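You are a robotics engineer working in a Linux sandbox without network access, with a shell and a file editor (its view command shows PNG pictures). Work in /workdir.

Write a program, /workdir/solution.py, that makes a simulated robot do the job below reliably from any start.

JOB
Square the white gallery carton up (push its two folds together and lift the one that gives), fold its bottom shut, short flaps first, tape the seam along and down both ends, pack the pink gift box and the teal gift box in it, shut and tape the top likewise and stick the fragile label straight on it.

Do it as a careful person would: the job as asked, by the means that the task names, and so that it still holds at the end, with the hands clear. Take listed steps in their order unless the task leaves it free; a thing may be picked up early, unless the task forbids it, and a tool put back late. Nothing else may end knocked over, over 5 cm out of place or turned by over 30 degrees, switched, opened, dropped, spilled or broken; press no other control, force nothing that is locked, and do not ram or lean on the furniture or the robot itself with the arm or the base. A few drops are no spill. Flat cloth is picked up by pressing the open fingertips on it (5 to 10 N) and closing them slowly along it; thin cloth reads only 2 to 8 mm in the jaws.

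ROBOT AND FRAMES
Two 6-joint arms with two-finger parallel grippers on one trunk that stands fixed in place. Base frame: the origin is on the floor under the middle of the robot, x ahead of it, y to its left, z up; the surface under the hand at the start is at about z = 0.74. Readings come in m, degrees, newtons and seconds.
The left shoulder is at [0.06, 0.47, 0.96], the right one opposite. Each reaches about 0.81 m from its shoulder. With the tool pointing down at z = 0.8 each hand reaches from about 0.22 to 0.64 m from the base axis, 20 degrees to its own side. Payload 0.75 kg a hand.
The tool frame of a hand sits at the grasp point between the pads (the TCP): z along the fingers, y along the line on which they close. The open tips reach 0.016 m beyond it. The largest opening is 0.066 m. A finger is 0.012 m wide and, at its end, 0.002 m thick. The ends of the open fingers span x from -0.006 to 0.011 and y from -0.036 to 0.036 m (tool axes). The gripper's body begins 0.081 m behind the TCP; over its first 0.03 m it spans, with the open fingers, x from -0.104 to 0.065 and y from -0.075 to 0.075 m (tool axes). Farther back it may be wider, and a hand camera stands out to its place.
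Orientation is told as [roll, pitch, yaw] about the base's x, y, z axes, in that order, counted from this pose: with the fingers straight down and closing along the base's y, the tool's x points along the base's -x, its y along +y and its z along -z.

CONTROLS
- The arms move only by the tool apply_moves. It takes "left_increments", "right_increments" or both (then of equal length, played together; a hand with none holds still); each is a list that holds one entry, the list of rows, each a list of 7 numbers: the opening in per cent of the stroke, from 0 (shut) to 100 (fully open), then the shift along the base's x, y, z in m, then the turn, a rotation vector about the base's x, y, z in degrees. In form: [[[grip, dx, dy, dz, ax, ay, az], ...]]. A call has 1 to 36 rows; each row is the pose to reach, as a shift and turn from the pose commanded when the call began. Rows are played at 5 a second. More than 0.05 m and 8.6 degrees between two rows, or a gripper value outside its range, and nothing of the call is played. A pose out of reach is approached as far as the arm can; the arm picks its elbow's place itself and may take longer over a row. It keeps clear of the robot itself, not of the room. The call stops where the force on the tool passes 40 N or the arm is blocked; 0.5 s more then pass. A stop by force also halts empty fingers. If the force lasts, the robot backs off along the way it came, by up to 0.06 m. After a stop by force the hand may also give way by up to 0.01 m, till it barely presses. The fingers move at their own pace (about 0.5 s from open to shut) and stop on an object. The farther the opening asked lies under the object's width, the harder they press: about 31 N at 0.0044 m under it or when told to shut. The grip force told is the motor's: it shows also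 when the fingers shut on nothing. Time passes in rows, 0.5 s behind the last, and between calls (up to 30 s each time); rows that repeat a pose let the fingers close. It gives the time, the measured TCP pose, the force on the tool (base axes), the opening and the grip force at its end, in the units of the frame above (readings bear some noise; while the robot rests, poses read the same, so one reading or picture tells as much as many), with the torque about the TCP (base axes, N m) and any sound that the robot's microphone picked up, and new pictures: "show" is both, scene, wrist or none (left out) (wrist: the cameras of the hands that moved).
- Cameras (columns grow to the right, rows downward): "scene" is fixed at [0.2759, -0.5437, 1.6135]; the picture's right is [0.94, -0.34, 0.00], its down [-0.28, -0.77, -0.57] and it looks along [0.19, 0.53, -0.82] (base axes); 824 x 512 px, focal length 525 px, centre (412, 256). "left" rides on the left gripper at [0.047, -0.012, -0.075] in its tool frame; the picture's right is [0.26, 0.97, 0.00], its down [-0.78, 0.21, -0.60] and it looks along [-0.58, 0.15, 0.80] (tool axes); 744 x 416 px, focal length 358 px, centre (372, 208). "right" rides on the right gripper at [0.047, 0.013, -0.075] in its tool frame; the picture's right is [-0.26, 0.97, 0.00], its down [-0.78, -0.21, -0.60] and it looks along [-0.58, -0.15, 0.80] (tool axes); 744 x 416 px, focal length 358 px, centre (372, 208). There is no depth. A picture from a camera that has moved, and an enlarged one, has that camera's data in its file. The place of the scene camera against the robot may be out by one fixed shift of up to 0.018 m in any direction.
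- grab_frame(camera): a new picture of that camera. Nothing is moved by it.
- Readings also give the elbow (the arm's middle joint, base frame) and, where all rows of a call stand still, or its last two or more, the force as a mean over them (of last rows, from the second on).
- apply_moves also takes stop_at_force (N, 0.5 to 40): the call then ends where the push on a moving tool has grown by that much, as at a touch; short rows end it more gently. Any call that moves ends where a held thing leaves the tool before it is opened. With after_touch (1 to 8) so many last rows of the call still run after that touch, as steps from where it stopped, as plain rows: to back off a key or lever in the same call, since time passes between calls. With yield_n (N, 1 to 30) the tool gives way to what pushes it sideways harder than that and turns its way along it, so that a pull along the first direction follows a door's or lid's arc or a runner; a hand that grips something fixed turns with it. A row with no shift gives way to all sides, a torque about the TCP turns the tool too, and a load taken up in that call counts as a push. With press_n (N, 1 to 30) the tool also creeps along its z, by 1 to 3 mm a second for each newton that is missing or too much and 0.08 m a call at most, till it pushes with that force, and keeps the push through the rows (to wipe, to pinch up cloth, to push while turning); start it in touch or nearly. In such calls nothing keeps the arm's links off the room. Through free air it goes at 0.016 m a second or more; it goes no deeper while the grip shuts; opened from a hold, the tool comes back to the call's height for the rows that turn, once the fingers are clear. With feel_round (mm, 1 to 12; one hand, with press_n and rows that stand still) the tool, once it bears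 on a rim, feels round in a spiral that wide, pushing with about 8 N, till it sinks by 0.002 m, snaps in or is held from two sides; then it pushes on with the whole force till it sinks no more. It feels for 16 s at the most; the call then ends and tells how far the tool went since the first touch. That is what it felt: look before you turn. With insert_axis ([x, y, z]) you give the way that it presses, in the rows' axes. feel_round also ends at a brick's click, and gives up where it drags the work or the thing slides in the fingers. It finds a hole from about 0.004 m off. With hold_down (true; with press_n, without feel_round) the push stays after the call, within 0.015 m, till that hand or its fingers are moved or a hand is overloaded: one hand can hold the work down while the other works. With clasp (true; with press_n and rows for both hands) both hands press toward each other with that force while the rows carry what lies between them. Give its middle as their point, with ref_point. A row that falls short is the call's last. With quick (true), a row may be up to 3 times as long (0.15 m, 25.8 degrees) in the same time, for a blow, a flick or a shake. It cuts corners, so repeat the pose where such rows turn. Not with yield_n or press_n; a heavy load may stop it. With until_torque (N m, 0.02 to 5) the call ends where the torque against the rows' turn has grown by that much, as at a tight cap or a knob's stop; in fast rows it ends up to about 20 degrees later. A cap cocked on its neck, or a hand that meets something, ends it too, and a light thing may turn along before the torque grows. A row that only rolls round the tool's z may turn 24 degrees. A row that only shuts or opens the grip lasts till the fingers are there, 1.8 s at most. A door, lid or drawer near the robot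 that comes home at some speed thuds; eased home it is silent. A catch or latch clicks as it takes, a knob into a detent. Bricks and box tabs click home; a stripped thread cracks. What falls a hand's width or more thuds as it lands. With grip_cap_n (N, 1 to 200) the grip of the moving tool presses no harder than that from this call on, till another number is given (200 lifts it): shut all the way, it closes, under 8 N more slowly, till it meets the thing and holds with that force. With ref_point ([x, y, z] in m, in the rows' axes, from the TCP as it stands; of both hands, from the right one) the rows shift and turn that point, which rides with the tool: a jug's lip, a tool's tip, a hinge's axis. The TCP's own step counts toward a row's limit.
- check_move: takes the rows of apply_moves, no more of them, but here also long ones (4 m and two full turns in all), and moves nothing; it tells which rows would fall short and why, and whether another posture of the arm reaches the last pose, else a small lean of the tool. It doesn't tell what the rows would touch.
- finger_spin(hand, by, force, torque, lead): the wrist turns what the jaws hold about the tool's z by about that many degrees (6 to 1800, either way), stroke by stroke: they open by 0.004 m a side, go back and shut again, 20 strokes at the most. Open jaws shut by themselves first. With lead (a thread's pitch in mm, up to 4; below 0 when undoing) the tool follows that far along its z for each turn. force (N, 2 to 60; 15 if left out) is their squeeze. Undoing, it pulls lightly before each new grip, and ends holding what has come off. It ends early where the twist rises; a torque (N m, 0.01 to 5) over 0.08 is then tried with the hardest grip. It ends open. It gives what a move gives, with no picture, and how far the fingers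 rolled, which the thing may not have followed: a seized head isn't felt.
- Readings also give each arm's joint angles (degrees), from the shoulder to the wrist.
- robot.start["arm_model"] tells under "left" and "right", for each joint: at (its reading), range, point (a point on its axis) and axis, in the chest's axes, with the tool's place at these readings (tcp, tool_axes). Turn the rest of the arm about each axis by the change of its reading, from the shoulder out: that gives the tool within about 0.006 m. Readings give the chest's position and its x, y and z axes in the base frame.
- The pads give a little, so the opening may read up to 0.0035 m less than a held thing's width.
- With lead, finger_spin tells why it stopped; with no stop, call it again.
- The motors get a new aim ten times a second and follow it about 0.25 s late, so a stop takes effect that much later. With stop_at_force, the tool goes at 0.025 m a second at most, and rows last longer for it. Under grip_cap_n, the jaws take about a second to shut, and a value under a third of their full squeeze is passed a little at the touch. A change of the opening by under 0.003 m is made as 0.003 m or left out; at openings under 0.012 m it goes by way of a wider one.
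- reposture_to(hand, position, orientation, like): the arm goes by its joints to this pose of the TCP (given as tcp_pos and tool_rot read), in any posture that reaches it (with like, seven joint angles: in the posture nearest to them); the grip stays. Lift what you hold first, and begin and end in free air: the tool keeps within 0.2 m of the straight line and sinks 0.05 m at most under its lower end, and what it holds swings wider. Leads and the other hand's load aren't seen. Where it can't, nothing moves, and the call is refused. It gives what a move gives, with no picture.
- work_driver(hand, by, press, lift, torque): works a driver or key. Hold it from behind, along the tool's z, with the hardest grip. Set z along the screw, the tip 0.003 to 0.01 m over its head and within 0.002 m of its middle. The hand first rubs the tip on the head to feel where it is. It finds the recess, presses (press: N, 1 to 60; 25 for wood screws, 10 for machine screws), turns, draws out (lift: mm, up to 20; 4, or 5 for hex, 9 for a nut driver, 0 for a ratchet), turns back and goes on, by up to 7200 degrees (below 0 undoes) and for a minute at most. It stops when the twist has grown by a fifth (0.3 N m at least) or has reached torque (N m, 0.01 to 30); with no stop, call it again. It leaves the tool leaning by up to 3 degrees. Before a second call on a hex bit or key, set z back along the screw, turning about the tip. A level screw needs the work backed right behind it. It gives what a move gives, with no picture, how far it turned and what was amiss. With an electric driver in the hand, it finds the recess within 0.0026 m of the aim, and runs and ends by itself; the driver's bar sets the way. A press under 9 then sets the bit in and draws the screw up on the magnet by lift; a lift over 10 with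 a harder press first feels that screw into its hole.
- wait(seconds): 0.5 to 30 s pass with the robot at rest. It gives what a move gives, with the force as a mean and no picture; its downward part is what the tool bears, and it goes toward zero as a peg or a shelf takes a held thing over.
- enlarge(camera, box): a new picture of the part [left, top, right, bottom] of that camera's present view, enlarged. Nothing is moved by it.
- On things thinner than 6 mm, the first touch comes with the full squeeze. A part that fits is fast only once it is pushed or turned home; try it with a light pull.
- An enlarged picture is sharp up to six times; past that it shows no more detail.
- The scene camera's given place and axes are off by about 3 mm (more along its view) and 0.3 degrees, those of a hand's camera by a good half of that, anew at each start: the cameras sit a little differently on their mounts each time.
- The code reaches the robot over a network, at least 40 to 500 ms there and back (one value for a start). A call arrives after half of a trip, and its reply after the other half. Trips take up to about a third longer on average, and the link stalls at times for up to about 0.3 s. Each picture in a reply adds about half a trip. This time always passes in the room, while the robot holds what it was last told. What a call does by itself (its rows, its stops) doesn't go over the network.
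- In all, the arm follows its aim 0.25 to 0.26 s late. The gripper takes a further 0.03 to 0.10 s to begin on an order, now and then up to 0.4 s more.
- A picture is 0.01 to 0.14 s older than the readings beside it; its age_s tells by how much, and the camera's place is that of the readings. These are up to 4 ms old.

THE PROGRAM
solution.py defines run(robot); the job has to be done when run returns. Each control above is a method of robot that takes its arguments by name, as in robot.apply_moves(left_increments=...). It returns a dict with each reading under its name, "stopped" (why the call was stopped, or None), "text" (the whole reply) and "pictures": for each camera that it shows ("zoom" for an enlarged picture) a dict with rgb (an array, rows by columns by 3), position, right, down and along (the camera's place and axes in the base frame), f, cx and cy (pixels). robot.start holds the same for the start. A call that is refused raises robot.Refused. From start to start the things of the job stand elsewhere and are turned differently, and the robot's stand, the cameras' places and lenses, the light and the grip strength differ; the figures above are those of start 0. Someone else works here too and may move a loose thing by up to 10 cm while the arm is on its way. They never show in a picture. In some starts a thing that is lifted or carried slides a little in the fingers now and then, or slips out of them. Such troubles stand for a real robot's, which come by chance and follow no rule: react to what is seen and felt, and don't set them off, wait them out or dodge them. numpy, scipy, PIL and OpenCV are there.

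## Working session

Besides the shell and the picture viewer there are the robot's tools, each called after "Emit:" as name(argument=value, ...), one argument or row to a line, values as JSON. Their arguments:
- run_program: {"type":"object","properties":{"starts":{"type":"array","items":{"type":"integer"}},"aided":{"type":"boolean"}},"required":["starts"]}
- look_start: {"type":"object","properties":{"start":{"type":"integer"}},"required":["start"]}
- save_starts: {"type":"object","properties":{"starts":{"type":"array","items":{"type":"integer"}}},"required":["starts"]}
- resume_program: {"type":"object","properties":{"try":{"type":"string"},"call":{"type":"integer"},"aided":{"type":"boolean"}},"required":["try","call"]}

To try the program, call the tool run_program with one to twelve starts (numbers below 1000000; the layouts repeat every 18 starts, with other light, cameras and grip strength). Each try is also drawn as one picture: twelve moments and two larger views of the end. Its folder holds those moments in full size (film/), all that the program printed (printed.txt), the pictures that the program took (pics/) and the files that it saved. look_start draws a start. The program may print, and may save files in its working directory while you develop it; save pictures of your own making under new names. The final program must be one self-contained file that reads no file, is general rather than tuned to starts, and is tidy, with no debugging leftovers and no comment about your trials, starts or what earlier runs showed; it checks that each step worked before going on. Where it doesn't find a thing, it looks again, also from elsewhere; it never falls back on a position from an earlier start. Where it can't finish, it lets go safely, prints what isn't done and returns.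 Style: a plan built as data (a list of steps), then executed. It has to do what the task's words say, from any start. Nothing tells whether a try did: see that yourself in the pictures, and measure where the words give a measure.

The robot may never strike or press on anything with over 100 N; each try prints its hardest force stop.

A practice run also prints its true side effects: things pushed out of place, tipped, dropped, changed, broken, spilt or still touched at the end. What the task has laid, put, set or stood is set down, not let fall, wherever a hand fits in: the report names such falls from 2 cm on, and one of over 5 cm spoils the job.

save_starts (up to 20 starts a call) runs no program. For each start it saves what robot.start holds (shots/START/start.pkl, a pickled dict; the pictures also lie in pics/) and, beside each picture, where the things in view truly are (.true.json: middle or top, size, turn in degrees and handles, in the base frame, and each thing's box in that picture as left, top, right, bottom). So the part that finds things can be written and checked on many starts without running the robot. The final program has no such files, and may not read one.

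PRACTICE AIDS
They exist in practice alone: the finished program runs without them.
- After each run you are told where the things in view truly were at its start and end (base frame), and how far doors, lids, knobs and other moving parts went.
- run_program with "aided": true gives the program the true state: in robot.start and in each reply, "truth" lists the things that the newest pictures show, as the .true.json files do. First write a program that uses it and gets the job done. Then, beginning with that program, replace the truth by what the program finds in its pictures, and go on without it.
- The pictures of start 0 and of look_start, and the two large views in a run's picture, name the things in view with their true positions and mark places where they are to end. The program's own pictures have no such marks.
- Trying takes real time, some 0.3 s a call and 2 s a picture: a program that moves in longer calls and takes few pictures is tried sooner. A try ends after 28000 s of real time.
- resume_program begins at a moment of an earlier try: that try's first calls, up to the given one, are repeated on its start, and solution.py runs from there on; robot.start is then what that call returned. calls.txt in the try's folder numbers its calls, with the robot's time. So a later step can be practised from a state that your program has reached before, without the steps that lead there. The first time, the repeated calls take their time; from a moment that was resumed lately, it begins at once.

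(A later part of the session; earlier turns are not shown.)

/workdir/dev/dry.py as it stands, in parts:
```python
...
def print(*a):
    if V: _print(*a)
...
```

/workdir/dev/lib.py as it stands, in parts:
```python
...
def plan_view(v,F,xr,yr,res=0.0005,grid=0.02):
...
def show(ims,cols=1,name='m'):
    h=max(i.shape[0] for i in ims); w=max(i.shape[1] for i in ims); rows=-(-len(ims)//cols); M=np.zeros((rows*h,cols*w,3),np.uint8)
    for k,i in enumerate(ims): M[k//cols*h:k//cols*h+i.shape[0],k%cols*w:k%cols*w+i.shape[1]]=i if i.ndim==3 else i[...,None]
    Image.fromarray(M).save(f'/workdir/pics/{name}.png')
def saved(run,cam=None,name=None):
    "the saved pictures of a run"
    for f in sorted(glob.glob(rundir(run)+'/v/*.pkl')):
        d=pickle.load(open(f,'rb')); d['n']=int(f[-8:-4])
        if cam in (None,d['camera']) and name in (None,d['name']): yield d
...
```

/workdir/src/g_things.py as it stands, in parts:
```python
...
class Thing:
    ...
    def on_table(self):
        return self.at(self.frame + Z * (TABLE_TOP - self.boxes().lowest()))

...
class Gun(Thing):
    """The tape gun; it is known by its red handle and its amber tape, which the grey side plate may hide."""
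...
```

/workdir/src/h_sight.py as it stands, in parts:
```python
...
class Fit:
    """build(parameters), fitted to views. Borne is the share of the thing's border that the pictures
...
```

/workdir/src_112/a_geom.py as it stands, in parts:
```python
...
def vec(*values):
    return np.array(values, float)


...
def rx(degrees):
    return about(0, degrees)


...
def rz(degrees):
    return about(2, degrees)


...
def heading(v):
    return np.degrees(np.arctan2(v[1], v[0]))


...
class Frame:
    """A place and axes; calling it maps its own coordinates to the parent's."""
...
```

```bash
cd /workdir; cat dev/mk dev/plan.py dev/dev3.py dev/sum dev/log dev/lib.py; ls runs | tail -15
```

```text
#!/bin/bash
# mk file [settings...] : builds solution.py with the dev layer; e.g. mk dev/plan.py "RESUME=('078',120)" UNTIL=5
cd /workdir; cat src/[a-y]_*.py dev/dev3.py $1 > solution.py; shift
for a in "$@"; do echo "$a" >> solution.py; done
python3 -m py_compile solution.py && echo built
def experiment(g):
    g.troubles=0
    for i,step in enumerate(PLAN):
        if i<getattr(g,'step',0): continue
        if i>=globals().get('UNTIL',99): break
        g.step=i
        def check(g,*a,step=step):
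            g.save(); print(f"== {i} {step.what} @{g.n} t{g.reading['time']:.1f}"); return getattr(g,step.check.__name__)(*a)
        if not g.achieve(step._replace(check=check,act=getattr(Dev,step.act.__name__))): print('FAILED'); return
        g.step=i+1
    print('finished',g.reading['time'])
import os, glob, pickle, builtins, time
def print(*a):
    with open('log.txt','a') as f: f.write(' '.join(str(x) for x in a)+'\n')
np.set_printoptions(suppress=True,linewidth=200)
class _P(pickle.Pickler):
    def reducer_override(s,o):
        if isinstance(o,type) and globals().get(o.__name__) is o and o.__module__ not in('builtins',) and not o.__module__.startswith(('numpy','scipy')): return eval,(f'__import__("builtins")._G["{o.__name__}"]',)
        return NotImplemented
builtins._G=globals()
Thing.period=360
def _get(s): d={k:v for k,v in s.__dict__.items() if k!='tints'}; d['rgb']=cv2.imencode('.jpg',s.rgb,[cv2.IMWRITE_JPEG_QUALITY,97,cv2.IMWRITE_JPEG_SAMPLING_FACTOR,cv2.IMWRITE_JPEG_SAMPLING_FACTOR_444])[1]; return d
def _set(s,d): s.__dict__.update(d); s.rgb=cv2.imdecode(d['rgb'],1)
View.__getstate__=_get; View.__setstate__=_set
def dump(o,path):
    os.makedirs(os.path.dirname(path),exist_ok=True)
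    with open(path,'wb') as f: _P(f).dump(o)
def mm(v): return (np.asarray(v)*1000).round().astype(int)
NAMES={90:'front',0:'left',180:'right',270:'back'}
def true_carton(T,like=None):
    "the carton from the truth, named like the one given"
    n=max((t['n'] for k,t in T.items() if k.startswith('carton') and 'leaflet' not in k))
    wall=max((T[k] for k in ('carton left wall','carton right wall','carton back wall') if k in T),key=lambda t:t['n'])
    th=wall['now'] if 'back' not in wall['name'] else 180-wall['now']
    C=Carton(Frame(Z*0),th-90,{(s,e):T.get(f'carton {NAMES[s]} {w} flap',{'now':0})['now'] for s in SIDES for e,w in((1,'bottom'),(-1,'top'))},90)
    A,B=[],[]
    for s in SIDES:
        t=T.get(f'carton {NAMES[s]} wall' if s!=90 else 'carton')
        if t and t['n']==n: A.append(C.wall(s).p); B.append(t['centre'])
        if t and t['n']==n and s!=90: A.append(C.wall(s).p+Z*0.1); B.append(np.array(t['centre'])+0.1*np.array(t['axis']))
        for e,w in((1,'bottom'),(-1,'top')):
            t=T.get(f'carton {NAMES[s]} {w} flap')
            if t and t['n']==n: A+=[C.flap(s,e).p,C.flap(s,e)(0,0,0.035)]; B+=[t['pivot'],t['centre']]
    A,B=np.array(A),np.array(B); R=Rotation.align_vectors(B-B.mean(0),A-A.mean(0))[0].as_matrix()
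    C=C.at(Frame(B.mean(0)-R@A.mean(0),R)); C.res=np.abs(C.frame(A)-B).max()
    if like is not None:
        if C.frame.R[:,2]@like.frame.R[:,2]<0: C=C.from_other_end()
        C=C.facing(like.frame.R[:,0])
    return C
def tell(C): return f"{mm(C.frame.p)} psi{heading(C.frame.R[:,0]):.0f} up{C.frame.R[2,2]:.2f} sk{C.skew:.0f} {[round(C.flaps[s,1]) for s in SIDES]} {[round(C.flaps[s,-1]) for s in SIDES]}".replace(', ',',')
def differ(C,T): return f"d{mm(C.frame.p-T.frame.p)} r{rotvec(C.frame.R@T.frame.R.T).round().astype(int)} sk{C.skew-T.skew:.0f} {[round(C.flaps[s,1]-T.flaps[s,1]) for s in SIDES]} {[round(C.flaps[s,-1]-T.flaps[s,-1]) for s in SIDES]}".replace(', ',',')
TRUE={'gun':'red tape gun','feeder':'fragile label','label':'fragile label'}
def compare(name,thing,T):
    try:
        if name=='carton': t=true_carton(T,thing); return 'T'+tell(t)+' | '+differ(thing,t)
        t=T[TRUE.get(name,name)]; c=thing.frame(0,0,GIFT[2]/2 if name in GIFTS else 0)
        return f"T{mm(t['centre'])} yaw{t.get('yaw')} tilt{t.get('tilt')} d{mm(c-t['centre'])} dyaw{wrap(heading(thing.frame.R[:,0])-t.get('yaw',0),90):.1f}"
    except Exception as e: return 'no truth '+tell(thing) if name=='carton' else 'no truth '+str(mm(thing.frame.p))
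_Base=globals().get('Job',Eyes)
class Dev(_Base):
    def __init__(s,robot):
        super().__init__(robot); s.n=0; s.truth={}; s.t0=time.time(); s.dry=type(robot).__name__=='R'
        if not s.dry and robot.start['time']>1:
            best=(9e9,)
            for f in sorted(glob.glob('/workdir/runs/*/st/index.txt'))[::-1]:
                for l in open(f):
                    x=np.array(l.split(),float); best=min(best,(round(np.abs(x[1:]-s.key()).sum(),4),-int(f.split('/')[3][:3]),f[:-9]+f'{int(x[0])}.pkl'))
            print('resumed',best); d=pickle.load(open(best[2],'rb')); [d.pop(k,0) for k in('dry','t0')]; s.__dict__.update(d); s.adrift=d.get('adrift',set())
        s.note(robot.start)
    def note(s,r):
        for t in r.get('truth') or []: s.truth[t['name'].replace('white gallery ','')]={**t,'n':s.n}
    def save(s):
        if s.dry: return
        d={k:v for k,v in s.__dict__.items() if k not in('robot','views','move','play')}; d['reading']={k:v for k,v in s.reading.items() if k!='pictures'}; dump(d,f'st/{s.n}.pkl')
        open('st/index.txt','a').write(' '.join(map(str,[s.n,*s.key()]))+'\n')
    def key(s): return np.r_[s.reading['time']/100,s.reading['left_tcp_pos'],s.reading['right_tcp_pos']]
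    def call(s,name,**k):
        r=super().call(name,**k); s.n+=1; s.note(r)
        extra=[l for l in r.get('text','').split('\n') if l and not l.startswith(('time','left_','right_','chest','left joints','right joints','stopped in','stops so far'))]
        if extra and name not in('grab_frame','enlarge'): print('  TEXT',s.n,str(extra)[:150])
        if r.get('stopped'): print('  STOP',s.n,r['stopped'][:110])
        return r
    def picture(s,camera,name=None,points=None):
        v=super().picture(camera,name,points)
        if not s.dry: dump(dict(view=v,name=name,camera=camera,truth=s.truth,things=s.things,pose={h:s.pose(h) for h in HANDS}),f'v/{s.n:04}.pkl')
        return v
    def match(s,thing,views):
        f=super().match(thing,views); s.lastfit=f'{len(views)}v b{f.borne:.2f} s{f.slack[:3].max():.2f}'
        if not f.sure(): print('   unsure',s.n,s.lastfit)
        return f
    def adopt(s,name,views):
        if name=='carton' and globals().get('CHEAT'):
            t=s.match(s.things[name],views).thing; T=true_carton(s.truth,t); T=T.at(T.frame+s.gauge)
            bad=not t.frame.near(T.frame,0.004,2.5) or abs(t.skew-T.skew)>3 or max(abs(t.flaps[x,1]-T.flaps[x,1]) for x in SIDES)>6
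            print(f'  see {s.n}',s.lastfit,'CHEAT' if bad else '','T'+tell(T),'|',differ(t,T)); s.things[name]=T if bad else t; return True
        r=super().adopt(name,views); print(f'  see {s.n} {name[:6]}',s.lastfit,compare(name,s.things[name],s.truth)); return r
    def least_fold(s,sides,*hands):
        r=super().least_fold(sides,*hands); print(f'  fold {s.n}',compare('carton',s.things['carton'],s.truth)); return r
    def see_gun(s):
        r=super().see_gun(); G=s.held['right'].grip; f=s.pose('right')@G.inverse(); t=s.truth.get('red tape gun')
        print(f'  gun {s.n}',mm(G.p),rotvec(G.R@GUN_SUNK.R.T).round(1),t and mm(f.p-t['centre']),'' if r else 'UNSEEN'); return r
    def see_held(s,h,*a):
        n,_,G=s.held[h]; r=super().see_held(h,*a); H=s.held[h].grip
        if n!='gun': print(f'  held {s.n}',mm(H.p-G.p),rotvec(H.R@G.R.T).round(1),compare(n,s.held[h].thing.at(s.pose(h)@H.inverse()),s.truth),'' if r else 'UNSEEN')
        return r
    def repose(s,h,q):
        r=super().repose(h,q)
        if not r: print('  repose refused',s.n,h,q.round())
        return r
    def roll(s,*frames):
        for f in frames:
            super().roll(f)
            if globals().get('GUN') and not s.dry: s.picture('scene','trace',s.things['carton'].edges()[0]+Z*0.05); gun_state(s,s.things['carton'].level())
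    def tape_near_wall(s,p): s.save(); print(f"== near wall @{s.n} t{s.reading['time']:.1f}"); super().tape_near_wall(p)
    def find_things(s):
        c=s.things['carton']
        try: s.gauge=(c.frame.p-true_carton(s.truth).frame.p)*vec(1,1,0); print('gauge',mm(s.gauge))
        except Exception: pass
        super().find_things()
    def search(s,name,thing):
        super().search(name,thing); print(f'  search {s.n} {name[:6]}',compare(name,s.things[name],s.truth))
    def approach(s,h,path,*a,**k):
        o=super().approach(h,path,*a,**k)
        if not s.dry: print('  ',s.n,h[0],path.__name__,[x for x in o if not isinstance(x,Frame)])
        return o
    def recover(s,trouble=None):
        import traceback
        if trouble: print('   at',s.n,[f'{f.name}:{f.lineno}' for f in traceback.extract_tb(trouble.__traceback__)][2:])
        s.troubles=getattr(s,'troubles',0)+1
        if s.troubles>globals().get('PATIENCE',0): raise KeyboardInterrupt
        super().recover(trouble)
    def st(s,*hs):
        for h in hs or HANDS:
            print(f"  [{s.n}] t={s.reading['time']:.0f} {h[0]} p{s.pose(h).p.round(4)} e{mm(s.pose(h).p-s.aim(h).p)} F{s.force(h)} w{s.width(h)} g{s.reading[h+'_gripper_force']}")
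def why(g,h,frames,opening,ignore=(),skip=2):
    "prints what limits a path"
    tool=g.tool(h,opening,skip)
    parts={'trunk':TRUNK,'table':TABLE,**{n:t.boxes() for n,t in g.things.items() if n not in ignore}}
    if other(h) not in ignore: parts['other']=arm_boxes(g.arms[other(h)],g.goal[other(h)],g.tool(other(h)))
    for q in sorted(g.arms[h].solve(frames),key=lambda q:-leeway(q).min())[:1]:
        print(' leeway',leeway(q).round().tolist(),'q4',q[:,4].round().tolist(),'q2min',q[:,2].min().round())
        if np.isfinite(q).all() and leeway(q).min()>-10:
            b=arm_boxes(g.arms[h],q,tool)
            for n,p in parts.items():
                d=b.gaps(p,0.02)
                if d.min()<0.015:
                    i=int(np.argmin(d)); k=np.argmin([Boxes(b.middle[i:i+1,j:j+1],b.axes[i:i+1,j:j+1],b.half[i:i+1,j:j+1]).gaps(p)[0] for j in range(b.middle.shape[1])])
                    print('   ',n,mm(d).tolist(),'box',k,'of',b.middle.shape[1])
def run(robot):
    g=Dev(robot)
    try: experiment(g)
    except KeyboardInterrupt: print('halted')
    except Exception as e:
        import traceback; print('TROUBLE',repr(e),[f'{f.name}:{f.lineno}' for f in traceback.extract_tb(e.__traceback__)][1:])
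    g.save(); print('end call',g.n,'real',round(time.time()-g.t0),'cpu',round(time.process_time()))
def trace(g,stop=99,cams=('scene',),hs=HANDS):
    "after each move: a picture, the true carton and the hands"
    mv=g.move; n=[0]
    def move(*a,**k):
        mv(*a,**k); n[0]+=1
        import inspect; f=[x for x in inspect.stack()[1:] if x.function not in('go','press','move','lift_off')][0]
        for c in cams: g.picture(c,'trace',(g.things.get('carton') or g.carried('right')).edges()[0] if c=='scene' else None)
        try: t=tell(true_carton(g.truth,g.things.get('carton')))
        except Exception: t=''
        print(f' trace {g.n} {f.function}:{f.lineno}',t); g.st(*[h for h in hs if h in k])
        if n[0]>=stop: del g.move; raise KeyboardInterrupt
    g.move=move
def true_gun(g):
    t=g.truth['red tape gun']; G=g.pose('right')@g.held['right'].grip.inverse(); c,hp=np.array(t['centre']),np.array(t['handles'][0])
    return Frame(c,spin(np.degrees(np.cross(unit(G.R@vec(-0.0935,-0.017,0)),unit(hp-c))))@G.R)
def gun_state(g,F,tag=''):
    G=true_gun(g); grip=g.held['right'].grip; N=g.pose('right')@grip.inverse(); D=true_carton(g.truth,g.things['carton'])
    print(f' {g.n} {tag} carton',mm(F.local(D.frame.p)),'roller',mm(F.local(G(GUN_ROLLER))),'read',mm(F.local(N(GUN_ROLLER))),'turn',rotvec(N.R.T@G.R).round(1),'eff',(g.effort('right',grip.local(GUN_ROLLER))@F.R).round(1),'w',g.width('right'))
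#!/usr/bin/env python3
"sum first [last] [most lines]: one short account per try"
import sys,glob,re,subprocess,itertools
a=int(sys.argv[1]); b=int(sys.argv[2]) if len(sys.argv)>2 else 999; most=int(sys.argv[3]) if len(sys.argv)>3 else 14
for d in sorted(glob.glob('/workdir/runs/*')):
    k=d.split('/')[-1]
    if not a<=int(k[:3])<=b: continue
    L=subprocess.run(['/workdir/dev/log',k,'5000','150'],capture_output=True,text=True).stdout.split('\n')
    steps=[re.match(r'== (\d+) .*@(\d+)',l).groups() for l in L if re.match(r'== \d',l)]
    print(L[0],' '.join(f"{s}@{','.join(x[1] for x in g)}" for s,g in itertools.groupby(steps,lambda x:x[0])))
    out=[]
    for l in L[1:]:
        m=re.search(r'[| ]d\[([^\]]*)\]',l); far=m and max(abs(int(x)) for x in m.group(1).split())>9
        if l.startswith('  see') or l.startswith('  fold') or l.startswith('  search'):
            if far: out.append(l)
        elif l and not re.match(r'==|   \d+ [lr] |  gun |resumed|gauge|share|ledge|tape (scene|right)|tape left #{18}|end call',l) and not re.search(r"heard: (rip|snap|, )+'",l): out.append(l)
    if len(out)>most: out=out[:most-4]+[f'   ... {len(out)-most} more']+out[-4:]
    for l in out: print(l[:330])
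#!/usr/bin/env python3
"log [run] [tail lines] [width]; '@n' is turned into the number to resume at"
import sys,glob,re,os
r=sys.argv[1] if len(sys.argv)>1 and sys.argv[1]!='-' else sorted(os.listdir('/workdir/runs'))[-1].split('_')[0]
n=int(sys.argv[2]) if len(sys.argv)>2 else 200; w=int(sys.argv[3]) if len(sys.argv)>3 else 220
for d in sorted(glob.glob(f'/workdir/runs/{r}'+('' if '_' in r else '*'))):
    print('####',d.split('/')[-1])
    calls=[(int(l.split()[0]),float(l.split()[1])) for l in open(d+'/calls.txt') if l.split()[0].isdigit()] if os.path.exists(d+'/calls.txt') else []
    f=d+'/log.txt' if os.path.exists(d+'/log.txt') else d+'/printed.txt'
    for l in open(f).read().split('\n')[-n-1:-1]:
        m=re.search(r'@(\d+) t([\d.]+)',l)
        if m and calls: l=l.replace(m.group(0),f'@{min(calls,key=lambda c:abs(c[1]-float(m.group(2))))[0]} t{m.group(2)}')
        if l.startswith('  TEXT'): l=re.sub(r'approached as far as the arm can|hand out of reach, ','',l)
        print(l[:w if 'TROUBLE' not in l else 900])
"loads the sources for offline use"
import glob,pickle,builtins,json,sys,os,time
for _f in sorted(glob.glob('/workdir/src/[a-y]_*.py')): exec(compile(open(_f).read(),_f,'exec'))
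_print=print
if os.path.exists('/workdir/dev/dev3.py'): exec(open('/workdir/dev/dev3.py').read()); print=_print
np.set_printoptions(suppress=True,linewidth=200)
def rundir(run): return glob.glob(f'/workdir/runs/{run}'+('' if '_' in str(run) else '*'))[0]
def state(run,n): return pickle.load(open(rundir(run)+f'/st/{n}.pkl','rb'))
from PIL import Image
def loadpic(path):
    p=json.load(open(path[:-4]+'.json')); p['rgb']=np.array(Image.open(path).convert('RGB')); return p
def shot_truth(s):
    T={}
    for x in sorted(glob.glob(f'/workdir/shots/{s}/pics/*.true.json')):
        d=json.load(open(x))
        for t in (d if isinstance(d,list) else d.get('things',d)): T[t['name'].replace('white gallery ','')]=t
    return T
def plan_view(v,F,xr,yr,res=0.0005,grid=0.02):
    xs=np.arange(xr[0],xr[1],res); ys=np.arange(yr[1],yr[0],-res); P=F(np.stack([*np.meshgrid(xs,ys),np.zeros((len(ys),len(xs)))],-1))
    im=cv2.remap(v.rgb,v.project(P).astype(np.float32),None,cv2.INTER_LINEAR)
    if grid:
        for x in np.arange(np.ceil(xr[0]/grid),xr[1]/grid)*grid:
            u=int(round((x-xr[0])/res)); im[::3,min(u,len(xs)-1)]=(0,255,255); cv2.putText(im,f'{x*1000:.0f}',(u+1,10),0,0.35,(0,0,255))
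        for y in np.arange(np.ceil(yr[0]/grid),yr[1]/grid)*grid:
            u=int(round((yr[1]-y)/res)); im[min(u,len(ys)-1),::3]=(0,255,255); cv2.putText(im,f'{y*1000:.0f}',(1,u-2),0,0.35,(0,0,255))
    return im
def overlay(v,thing,k=1.0,box=None):
    o=Outline(v,thing); im=cv2.resize(v.rgb,None,fx=k,fy=k,interpolation=cv2.INTER_AREA if k<1 else cv2.INTER_CUBIC)
    for u,s in zip((o.pixels+0.5)*k-0.5,o.side): cv2.circle(im,tuple(int(round(x*8)) for x in u),8,(255,0,0) if s else (0,0,255),-1,cv2.LINE_AA,3)
    if box and len(o.pixels): a=np.maximum(o.pixels.min(0)*k-15,0).astype(int); b=(o.pixels.max(0)*k+15).astype(int); im=im[a[1]:b[1],a[0]:b[0]]
    return im
def show(ims,cols=1,name='m'):
    h=max(i.shape[0] for i in ims); w=max(i.shape[1] for i in ims); rows=-(-len(ims)//cols); M=np.zeros((rows*h,cols*w,3),np.uint8)
    for k,i in enumerate(ims): M[k//cols*h:k//cols*h+i.shape[0],k%cols*w:k%cols*w+i.shape[1]]=i if i.ndim==3 else i[...,None]
    Image.fromarray(M).save(f'/workdir/pics/{name}.png')
def saved(run,cam=None,name=None):
    "the saved pictures of a run"
    for f in sorted(glob.glob(rundir(run)+'/v/*.pkl')):
        d=pickle.load(open(f,'rb')); d['n']=int(f[-8:-4])
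        if cam in (None,d['camera']) and name in (None,d['name']): yield d
def judged(v,f,k=1.0):
    "a fit's outline: green borne, red not, blue inner edges"
    im=cv2.resize(v.rgb,None,fx=k,fy=k,interpolation=cv2.INTER_AREA if k<1 else cv2.INTER_CUBIC)
    for o in f.outlines:
        if o.view is v:
            for u,s,b in zip((o.pixels+.5)*k-.5,o.side,o.borne): cv2.circle(im,tuple(int(x) for x in u),2 if s else 1,((0,255,0) if b else (255,0,0)) if s else (0,0,255),-1)
    return im
112_start33
112_start35
114_start31
115_start23
116_start20
116_start21
116_start24
116_start25
116_start26
116_start27
116_start28
116_start32
116_start34
116_start48
117_start28
```

```bash
cd /workdir; ls runs/116_start25 runs/117_start28; dev/log 116_start25 30 200; cat runs/116_start25/printed.txt | tail; cat dev/dry.py; cat dev/x5.py
```

```text
runs/116_start25:
calls.txt
film
film.png
log.txt
pics
printed.txt
solution.py
st
v

runs/117_start28:
calls.txt
film
film.png
log.txt
pics
printed.txt
solution.py
st
v
#### 116_start25
  see 562 gun 1v b0.98 s0.16 T[ 446 -542  769] yaw21.0 tilt0 d[-9  0  0] dyaw0.1
  STOP 572 stopped in row 8 (right hand): the held thing left the tool; the commanded pose is now the measured one
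tape the top: stopped in row 8 (right hand): the held thing left the tool; the commanded pose is now the measured one
   at 573 ['rest:1270', 'travel:785', 'sweep:530', 'play:486']
== 13 tape the top @578 t1170.1
   579 r taking_the_gun [0, 35]
   unsure 581 1v b0.37 s0.12
  see 581 gun 1v b0.37 s0.12 T[ 275 -540  767] yaw54.0 tilt174 d[114  22  58] dyaw0.7
   unsure 585 1v b0.08 s0.47
  see 585 gun 1v b0.08 s0.47 T[ 275 -540  767] yaw54.0 tilt174 d[114  22  58] dyaw0.7
tape the top: the gun was not found
   at 603 ['take_gun:1954', 'close_in:1471', 'see:1419', 'search:2585', 'search:1438']
== 13 tape the top @603 t1213.4
   604 r taking_the_gun [0, 35]
   unsure 606 1v b0.34 s0.08
  see 606 gun 1v b0.34 s0.08 T[ 275 -540  767] yaw54.0 tilt174 d[114  22  58] dyaw0.7
   unsure 610 1v b0.20 s0.11
  see 610 gun 1v b0.20 s0.11 T[ 275 -540  767] yaw54.0 tilt174 d[114  22  58] dyaw0.7
tape the top: the gun was not found
   at 628 ['take_gun:1954', 'close_in:1471', 'see:1419', 'search:2585', 'search:1438']
== 13 tape the top @628 t1259.9
   629 r taking_the_gun [0, 35]
   unsure 631 1v b0.38 s0.11
  see 631 gun 1v b0.38 s0.11 T[ 275 -540  767] yaw54.0 tilt174 d[114  22  58] dyaw0.7
   unsure 635 1v b0.26 s0.10
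  see 635 gun 1v b0.26 s0.10 T[ 275 -540  767] yaw54.0 tilt174 d[114  22  58] dyaw0.7
tape the top: the gun was not found
   at 653 ['take_gun:1954', 'close_in:1471', 'see:1419', 'search:2585', 'search:1438']
halted
end call 653 real 1521 cpu 95
"dry run with ideal perception: dry.py [starts] [v]"
exec(open('/workdir/dev/lib.py').read())
import traceback
V='v' in sys.argv
def print(*a):
    if V: _print(*a)
LAY=pickle.load(open('/workdir/dev/layouts.pkl','rb'))
class R:
    class Refused(Exception): pass
class Dry(Job):
    def __init__(s,k):
        r=R(); r.start=pickle.load(open(f'/workdir/shots/{k}/start.pkl','rb')); s.started=False
        super().__init__(r); s.started=True; s.overview=s.view('scene',r.start['pictures']['scene']); s.T=T=LAY[k]; s.calls=0; s.rows=0; s.low=[]; s.taped=set(); s.pics=0
        for h in HANDS: s.command[h]=s.read_pose(h)
        c=T['carton']; C=flat_carton().moved(0,0,c['yaw']+90); s.things={'carton':C.at(C.frame+vec(*(c['centre'][:2]-C.base().p[:2]),0))}
        s.things['board']=Thing(Frame(vec(c['centre'][0]+0.27,0,TABLE_TOP)),BOARD_SHAPE)
        for n in GIFTS: s.things[n]=Thing(Frame([*T[n]['centre'][:2],.74],rz(T[n]['yaw'])),GIFT_SHAPE,n[:4],GIFT_LID)
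        t=T['red tape gun']; s.things['gun']=Gun(Frame(t['centre'],rz(t['yaw'])))
        t=T['fragile label']; s.things['feeder']=Thing(Frame(t['centre'],rz(t['yaw']+90)),FEEDER_SHAPE,'grey')
        s.calibrated=True
    def q(s,h): return s.goal[h] if s.started else super().q(h)
    def pose(s,h):
        f=s.aim(h)
        if sys._getframe(1).f_code.co_name=='lift_fold' and h=='right': return f+Z*(TABLE_TOP-f(fingertip(-1))[2])
        if sys._getframe(1).f_code.co_name=='tape': return f+Z*(s.things['carton'].frame.p[2]+LID-f(TIP)[2])
        return f
    def tip_height(s,h): s.k=getattr(s,'k',0)+1; return (0,0.006,0.003)[min(s.k-1,2)]
    def least_fold(s,sides,*hands): s.glance('carton',*hands); return min(s.things['carton'].flaps[x,1] for x in sides)
    def call(s,name,**k): s.calls+=1; return {'stopped':None,'text':''}
    def play(s,tracks,hold=0,**o):
        s.rows+=len(s.orders(tracks))
        f=sys._getframe(1)
        while f.f_code.co_name in('move','go','sweep','press','travel','approach','close_in','lift_off','roll','hover','along'): f=f.f_back
        for h,(q,op) in tracks.items():
            q=np.array(q); b=arm_boxes(s.arms[h],q,s.tool(h,max(op),1))
            parts={'trunk':TRUNK,**{n:t.boxes() for n,t in s.things.items() if n not in('carton','label')}}
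            if len(tracks)==1: parts['other']=s.own_boxes(other(h))
            else: parts['other']=arm_boxes(s.arms[other(h)],np.array(tracks[other(h)][0]),s.tool(other(h),min(tracks[other(h)][1])))
            for n,p in parts.items():
                d=b.gaps(p,0.02).min()
                if d<0.003 and not (f.f_code.co_name=='tip_over' and n=='other') and not (n in GIFTS+('gun','feeder') and f.f_code.co_name in('take','take_gift','take_gun','release','put_down','put_in','relay','lay_label')): s.low.append(f'{f.f_code.co_name}:{f.f_lineno} {h[0]}-{n} {d*1000:.0f}')
        super().play(tracks,hold,**o)
    def width(s,h): return s.opening[h]
    def take(s,h,name,widths,force=0): s.opening[h]=np.mean(widths); w=s.width; s.width=lambda h:np.mean(widths); super().take(h,name,widths); del s.width
    def glance(s,name,*hands):
        s.clear_view(s.things[name].edges()[0],[h for h in HANDS if h not in hands]); s.pics+=1+len(hands); return True
    def see_gun(s,*a): return True
    def see_held(s,*a): return True
    def adopt(s,*a): return True
    def picture(s,*a): return None
    def roller(s,twist=0): r=super().roller(twist); r[2]=max(r[2],OVER_TOP-0.004) if abs(r[0])<0.103 and not sys._getframe(1).f_code.co_name=='tape_near_wall' and sys._getframe(2).f_code.co_name!='tape_near_wall' else r[2]; r[0]=OVER_END if sys._getframe(1).f_code.co_name=='tape_near_wall' else r[0]; return r
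    def is_taped(s):
        if s.end not in s.taped: return False
        c=s.things['carton']
        for h,sg in (('right',-1),('left',1)): s.travel(h,s.lookouts(h,c.frame(sg*0.08,0,0.04),[0.24],c.frame.R@unit(Z+X*sg),20)[0],STROKE); s.rest(h)
        return True
    def tape(s): super().tape(); s.taped.add(s.end)
    def is_packed(s,n):
        if s.in_carton(n): s.travel('right',s.lookouts('right',s.things['carton'].frame(0,0,-0.01),[0.3],Z,15)[0],STROKE); s.rest('right'); s.contents[n]=s.things['carton'].frame.local(s.things.pop(n).frame.p)[0]; return True
    def approach(s,h,path,*a,**k):
        o=super().approach(h,path,*a,**k); print('    ',h,path.__name__,[x for x in o if not isinstance(x,Frame)],round(s.best,2)); s.scores.append((float(round(s.best,2)),path.__name__)); return o
    def choose(s,*a,**k):
        if a[1].__name__==os.environ.get('WHY'):
            globals()['print']=_print
            for o in a[2][eval(os.environ.get('SL','slice(4)'))]: _print([x for x in o if not isinstance(x,Frame)]); why(s,a[0],a[1](*o),a[3],a[4] if len(a)>4 else ())
            globals()['print']=lambda *a:0
        r=super().choose(*a,**k); s.best=r[0][0]; return r
def one(k):
    g=Dry(k); g.scores=[]; t0=time.time()
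    try:
        for st in PLAN[2:]:
            print(st.what,g.calls)
            for a in range(7):
                if getattr(g,st.check.__name__)(*st.arguments): break
                getattr(g,st.act.__name__)(*st.arguments)
                for h in HANDS: g.withdraw(h)
            else: raise Trouble('not achieved')
        res='ok'
    except Trouble as e:
        res=f'{st.what}: {e} '+str([f'{f.name}:{f.lineno}' for f in traceback.extract_tb(e.__traceback__)][1:-1])
        if 'w' in sys.argv:
            tb=e.__traceback__
            while tb.tb_next: tb=tb.tb_next
            L=tb.tb_frame.f_locals
            if 'options' in L:
                _print(len(L['options']),'options'); globals()['print']=_print
                for o in L['options'][:int(os.environ.get('N',4))]: _print(o); why(g,L['h'],L['path'](*o),L['opening'],L['ignore'])
    _print(k,res,[x for x in sorted(set(g.scores)) if x[0]<0.4],sorted(set(g.low)),flush=True)
if __name__=='__main__':
    ks=[int(x) for x in sys.argv[1:] if x.isdigit()] or range(18)
    import multiprocessing as mp
    if len(ks)==1: one(ks[0])
    else:
        with mp.Pool(2) as p: p.map(one,ks,1)
def plan_experiment(g):
    g.troubles=0
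    for i,step in enumerate(PLAN):
        if i<getattr(g,'step',0): continue
        if i>=globals().get('UNTIL',99): break
        g.step=i
        def check(g,*a,step=step):
            g.save(); print(f"== {i} {step.what} @{g.n} t{g.reading['time']:.1f}"); return getattr(g,step.check.__name__)(*a)
        if not g.achieve(step._replace(check=check,act=getattr(Dev,step.act.__name__))): print('FAILED'); return
        g.step=i+1
    print('finished',g.reading['time'])
def experiment(g):
    mv=g.move
    def move(*a,**k):
        mv(*a,**k)
        import inspect; f=[x for x in inspect.stack()[1:] if x.function not in('go','press','move','lift_off')][0]
        if f.function in('put_in','release'):
            g.picture('scene','trace',g.things['carton'].edges()[0]+Z*0.03); C=true_carton(g.truth,g.things['carton'])
            print(f' trace {g.n} {f.function}:{f.lineno}',tell(C),[(n[:4],mm(C.frame.local(g.truth[n]['centre'])).tolist(),g.truth[n].get('tilt')) for n in GIFTS if g.truth[n]['n']==g.n]); g.st('right')
    g.move=move
    plan_experiment(g)
```

```bash
cd /workdir; time python3 dev/dry.py 2>&1 | cut -c1-220; tail -30 runs/116_start25/calls.txt | head -3; sed -n 560,580p runs/116_start25/calls.txt | cut -c1-200
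```

```text
1 ok [] ['slide:58 l-pink gift box -9', 'slide:59 l-pink gift box -2']
0 ok [(0.38, 'relaying_a_box')] ['push_wall:125 l-trunk 3']
2 ok [] ['slide:58 l-pink gift box -5', 'slide:59 l-pink gift box -5']
3 ok [] []
4 ok [] ['push_wall:125 l-trunk 3']
5 ok [] []
6 ok [] []
7 ok [] []
8 ok [] []
9 ok [] []
10 ok [] []
11 ok [] []
12 ok [] ['push_wall:125 l-trunk 3']
13 ok [(0.39, 'laying_the_label')] ['slide:58 l-teal gift box -10', 'slide:59 l-teal gift box -9', 'steady_carton:217 l-feeder -1', 'tape:116 l-feeder 2']
14 ok [] ['push_wall:125 l-trunk 3']
15 ok [] ['push_wall:125 l-trunk 3']
16 ok [] []
17 ok [] []
624 1252.4 s apply_moves
625 1256.1 s apply_moves
626 1257.2 s wait
560 1142.6 s apply_moves
561 1143.5 s apply_moves
562 1143.6 s grab_frame
563 1144.6 s apply_moves
564 1145.5 s apply_moves
565 1147.1 s apply_moves
566 1148.0 s apply_moves
567 1148.9 s apply_moves
568 1149.7 s apply_moves
569 1153.0 s apply_moves
570 1156.3 s apply_moves
571 1157.5 s apply_moves
572 1160.2 s apply_moves
573 1162.3 s wait
574 1163.6 s apply_moves
575 1164.5 s reposture_to
576 1168.3 s apply_moves
577 1169.2 s reposture_to
578 1170.1 s apply_moves
579 1174.0 s apply_moves
580 1174.8 s apply_moves
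real	1m29.518s
user	2m45.855s
sys	0m1.898s
```

View /workdir/runs/116_start25/film.png

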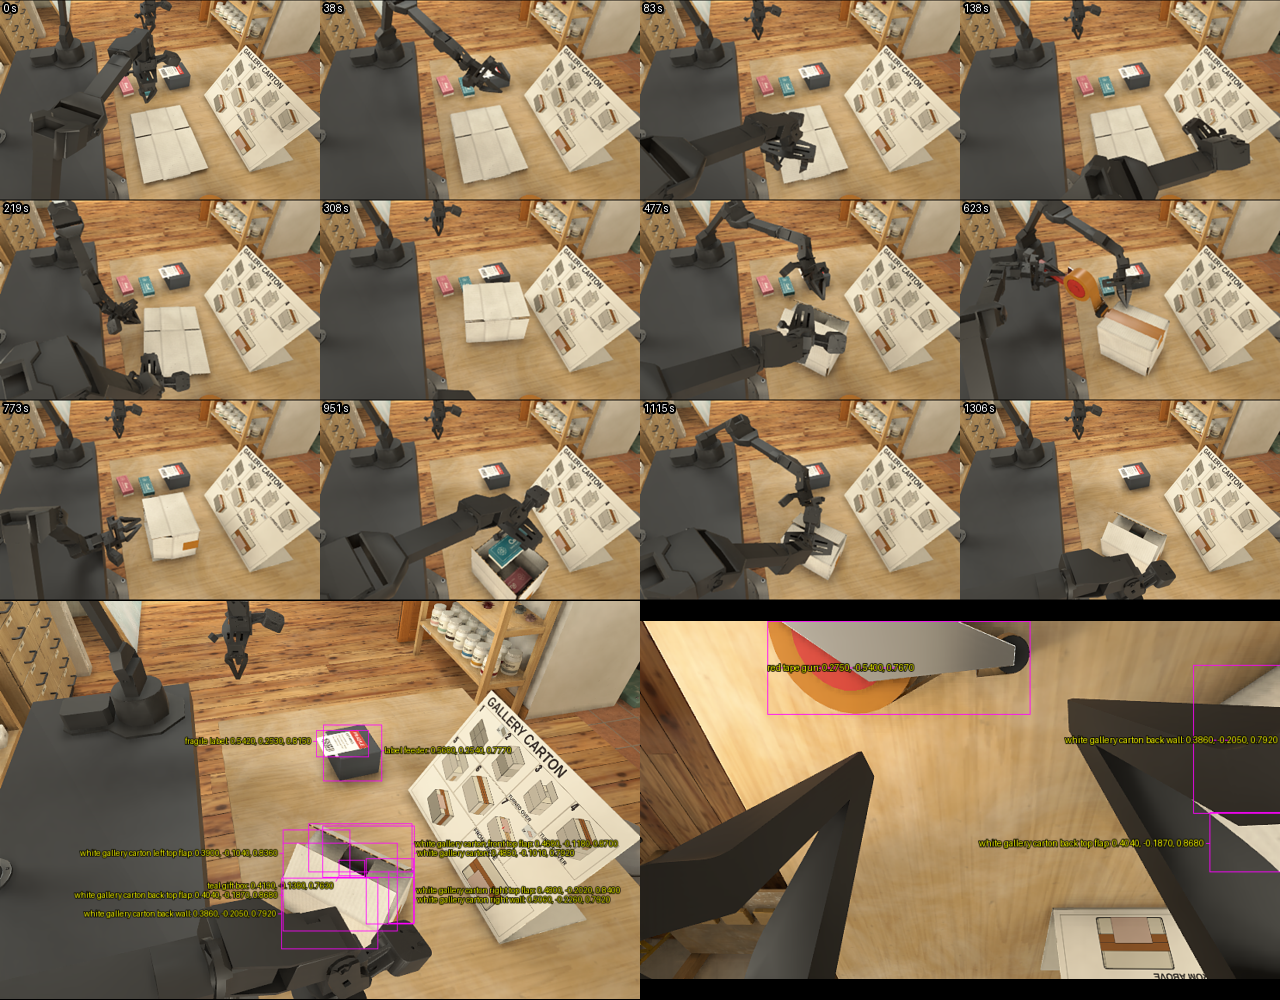

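```bash
cd /workdir; cat > dev/t.py <<'E'
exec(open('/workdir/dev/lib.py').read())
D=[d for d in saved('116_start25',None,'gun') if 580<d['n']<604]
print([(d['n'],d['camera']) for d in D])
show([cv2.resize(d['view'].rgb,(496,290)) for d in D],3)
E
python3 dev/t.py
```

```text
[(581, 'right'), (584, 'right'), (587, 'scene'), (590, 'right'), (594, 'left'), (598, 'right'), (602, 'left')]
```

View /workdir/pics/m.png

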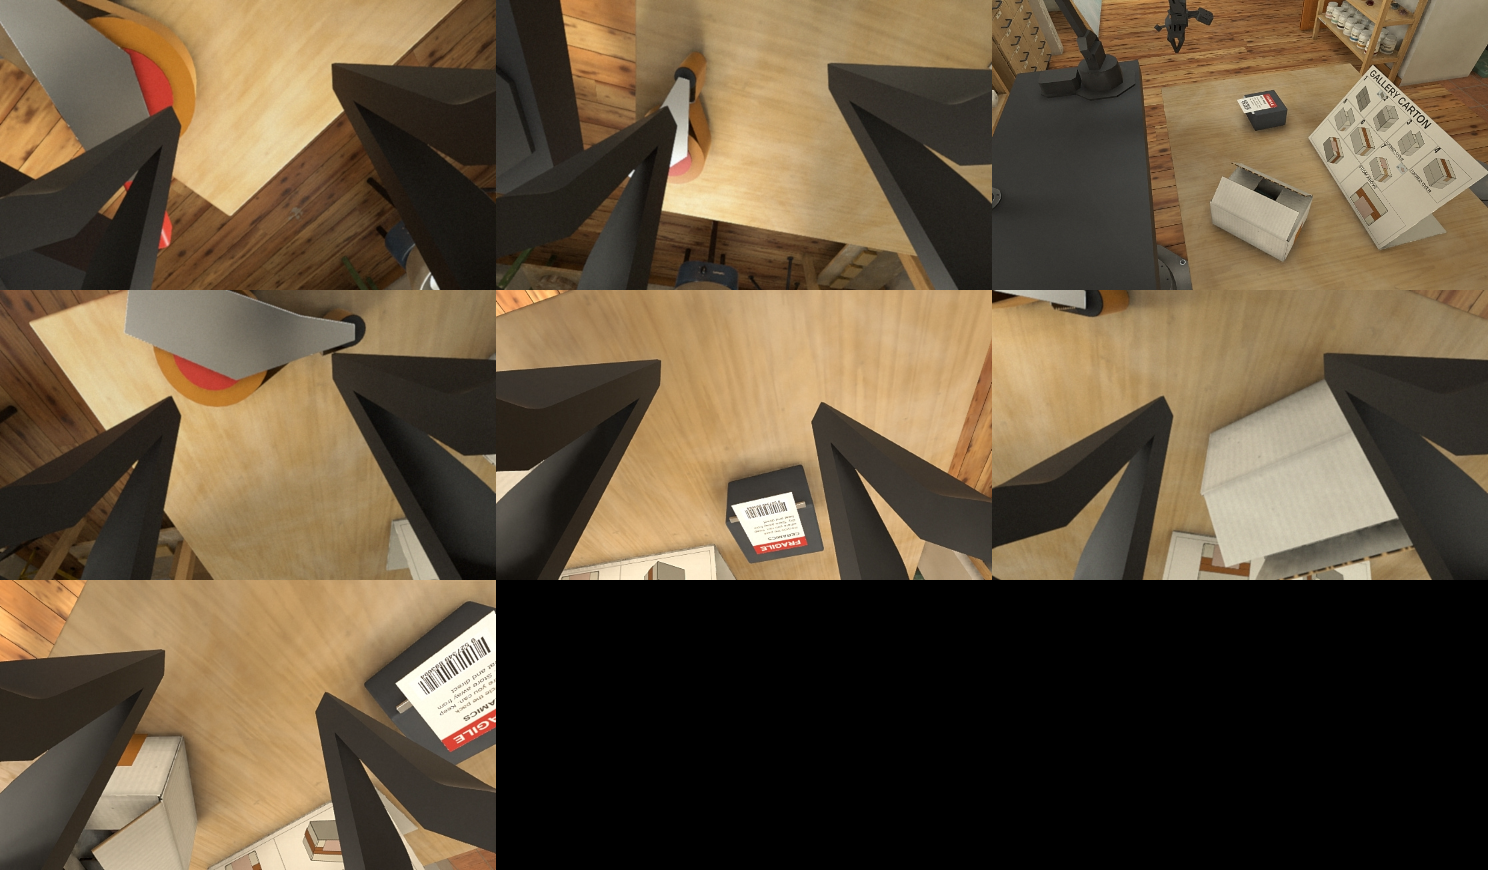

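```bash
cd /workdir; cat > dev/t.py <<'E'
exec(open('/workdir/dev/lib.py').read())
D={d['n']:d for d in saved('116_start25',None,'gun') if 580<d['n']<604}
t=D[590]['truth']['red tape gun']; print(t)
g=Gun(Frame(vec(*t['centre'])+vec(-0.009,0,0),rz(t['yaw'])@rx(180))).on_table()
views=[D[n]['view'] for n in (581,590,584)]
f=Fit(g.varied,g.spread,views); print(f.borne,f.thing.frame.p,heading(f.thing.frame.R[:,0]))
F=f.thing.frame@Frame(-Z*0.029)
show([plan_view(v,F,(-0.17,0.17),(-0.09,0.09),0.0005) for v in views],2)
E
python3 dev/t.py
```

```text
{'name': 'red tape gun', 'centre': [0.275, -0.54, 0.767], 'size': [0.307, 0.125, 0.058], 'yaw': 54.0, 'tilt': 174, 'foot_top_z': [0.721, 0.812], 'handles': [[0.206, -0.606, 0.758]], 'n': 590}
0.776595744680851 [ 0.26561226 -0.53869733  0.769     ] 53.50531111021579
```

View /workdir/pics/m.png

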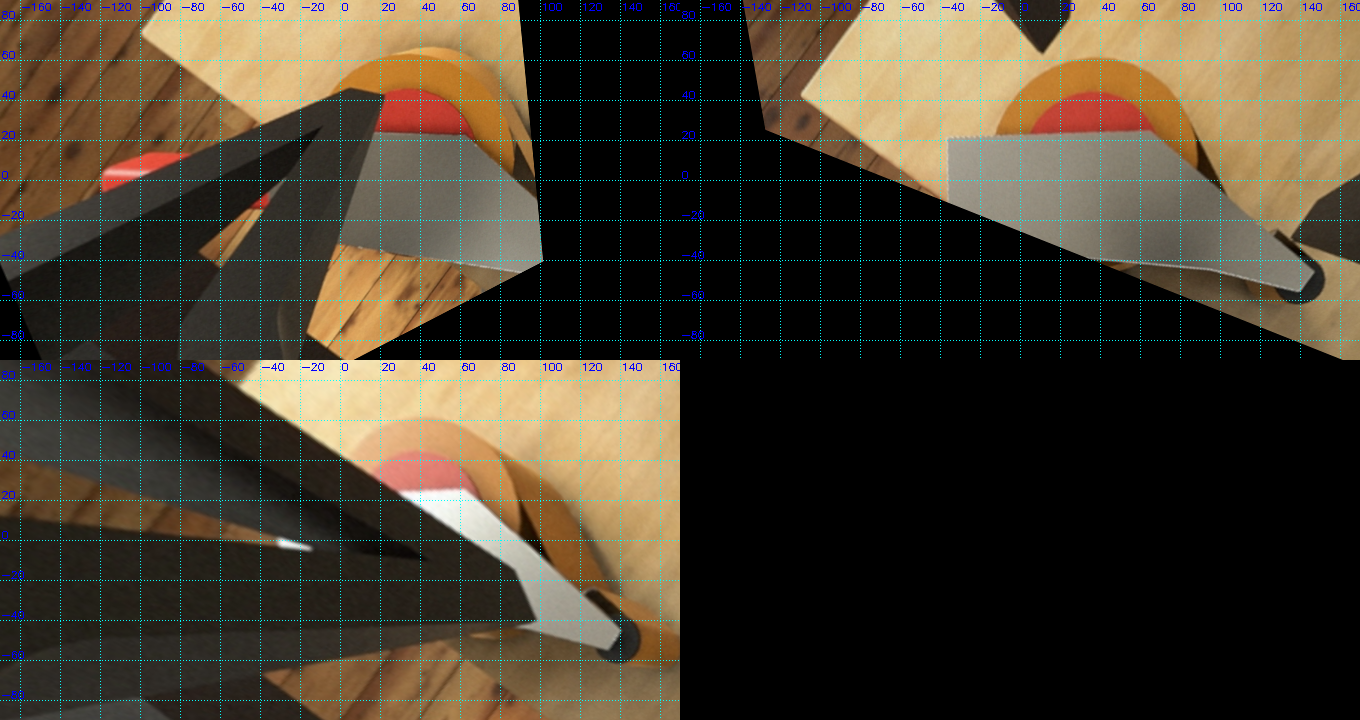

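```bash
cd /workdir; grep -l "the held thing left the tool" runs/*/log.txt runs/*/printed.txt 2>/dev/null | wc -l; grep -H -A1 "^[a-z].*: stopped in row.*held thing left" runs/*/log.txt | cut -c1-220; ls runs | grep -c . ; grep -l finished runs/*/log.txt | wc -l
```

```text
36
runs/106_start2/log.txt:pack the pink gift box: stopped in row 6 (right hand): the held thing left the tool; the commanded pose is now the measured one
runs/106_start2/log.txt-   at 407 ['put_in:2266', 'go:1460', 'move:510', 'play:486']
--
runs/112_start35/log.txt:pack the pink gift box: stopped in row 14 (left hand): the held thing left the tool; the commanded pose is now the measured one
runs/112_start35/log.txt-   at 392 ['relay:2242', 'go:1460', 'move:510', 'play:486']
--
runs/116_start25/log.txt:tape the top: stopped in row 8 (right hand): the held thing left the tool; the commanded pose is now the measured one
runs/116_start25/log.txt-   at 573 ['rest:1270', 'travel:785', 'sweep:530', 'play:486']
157
27
```

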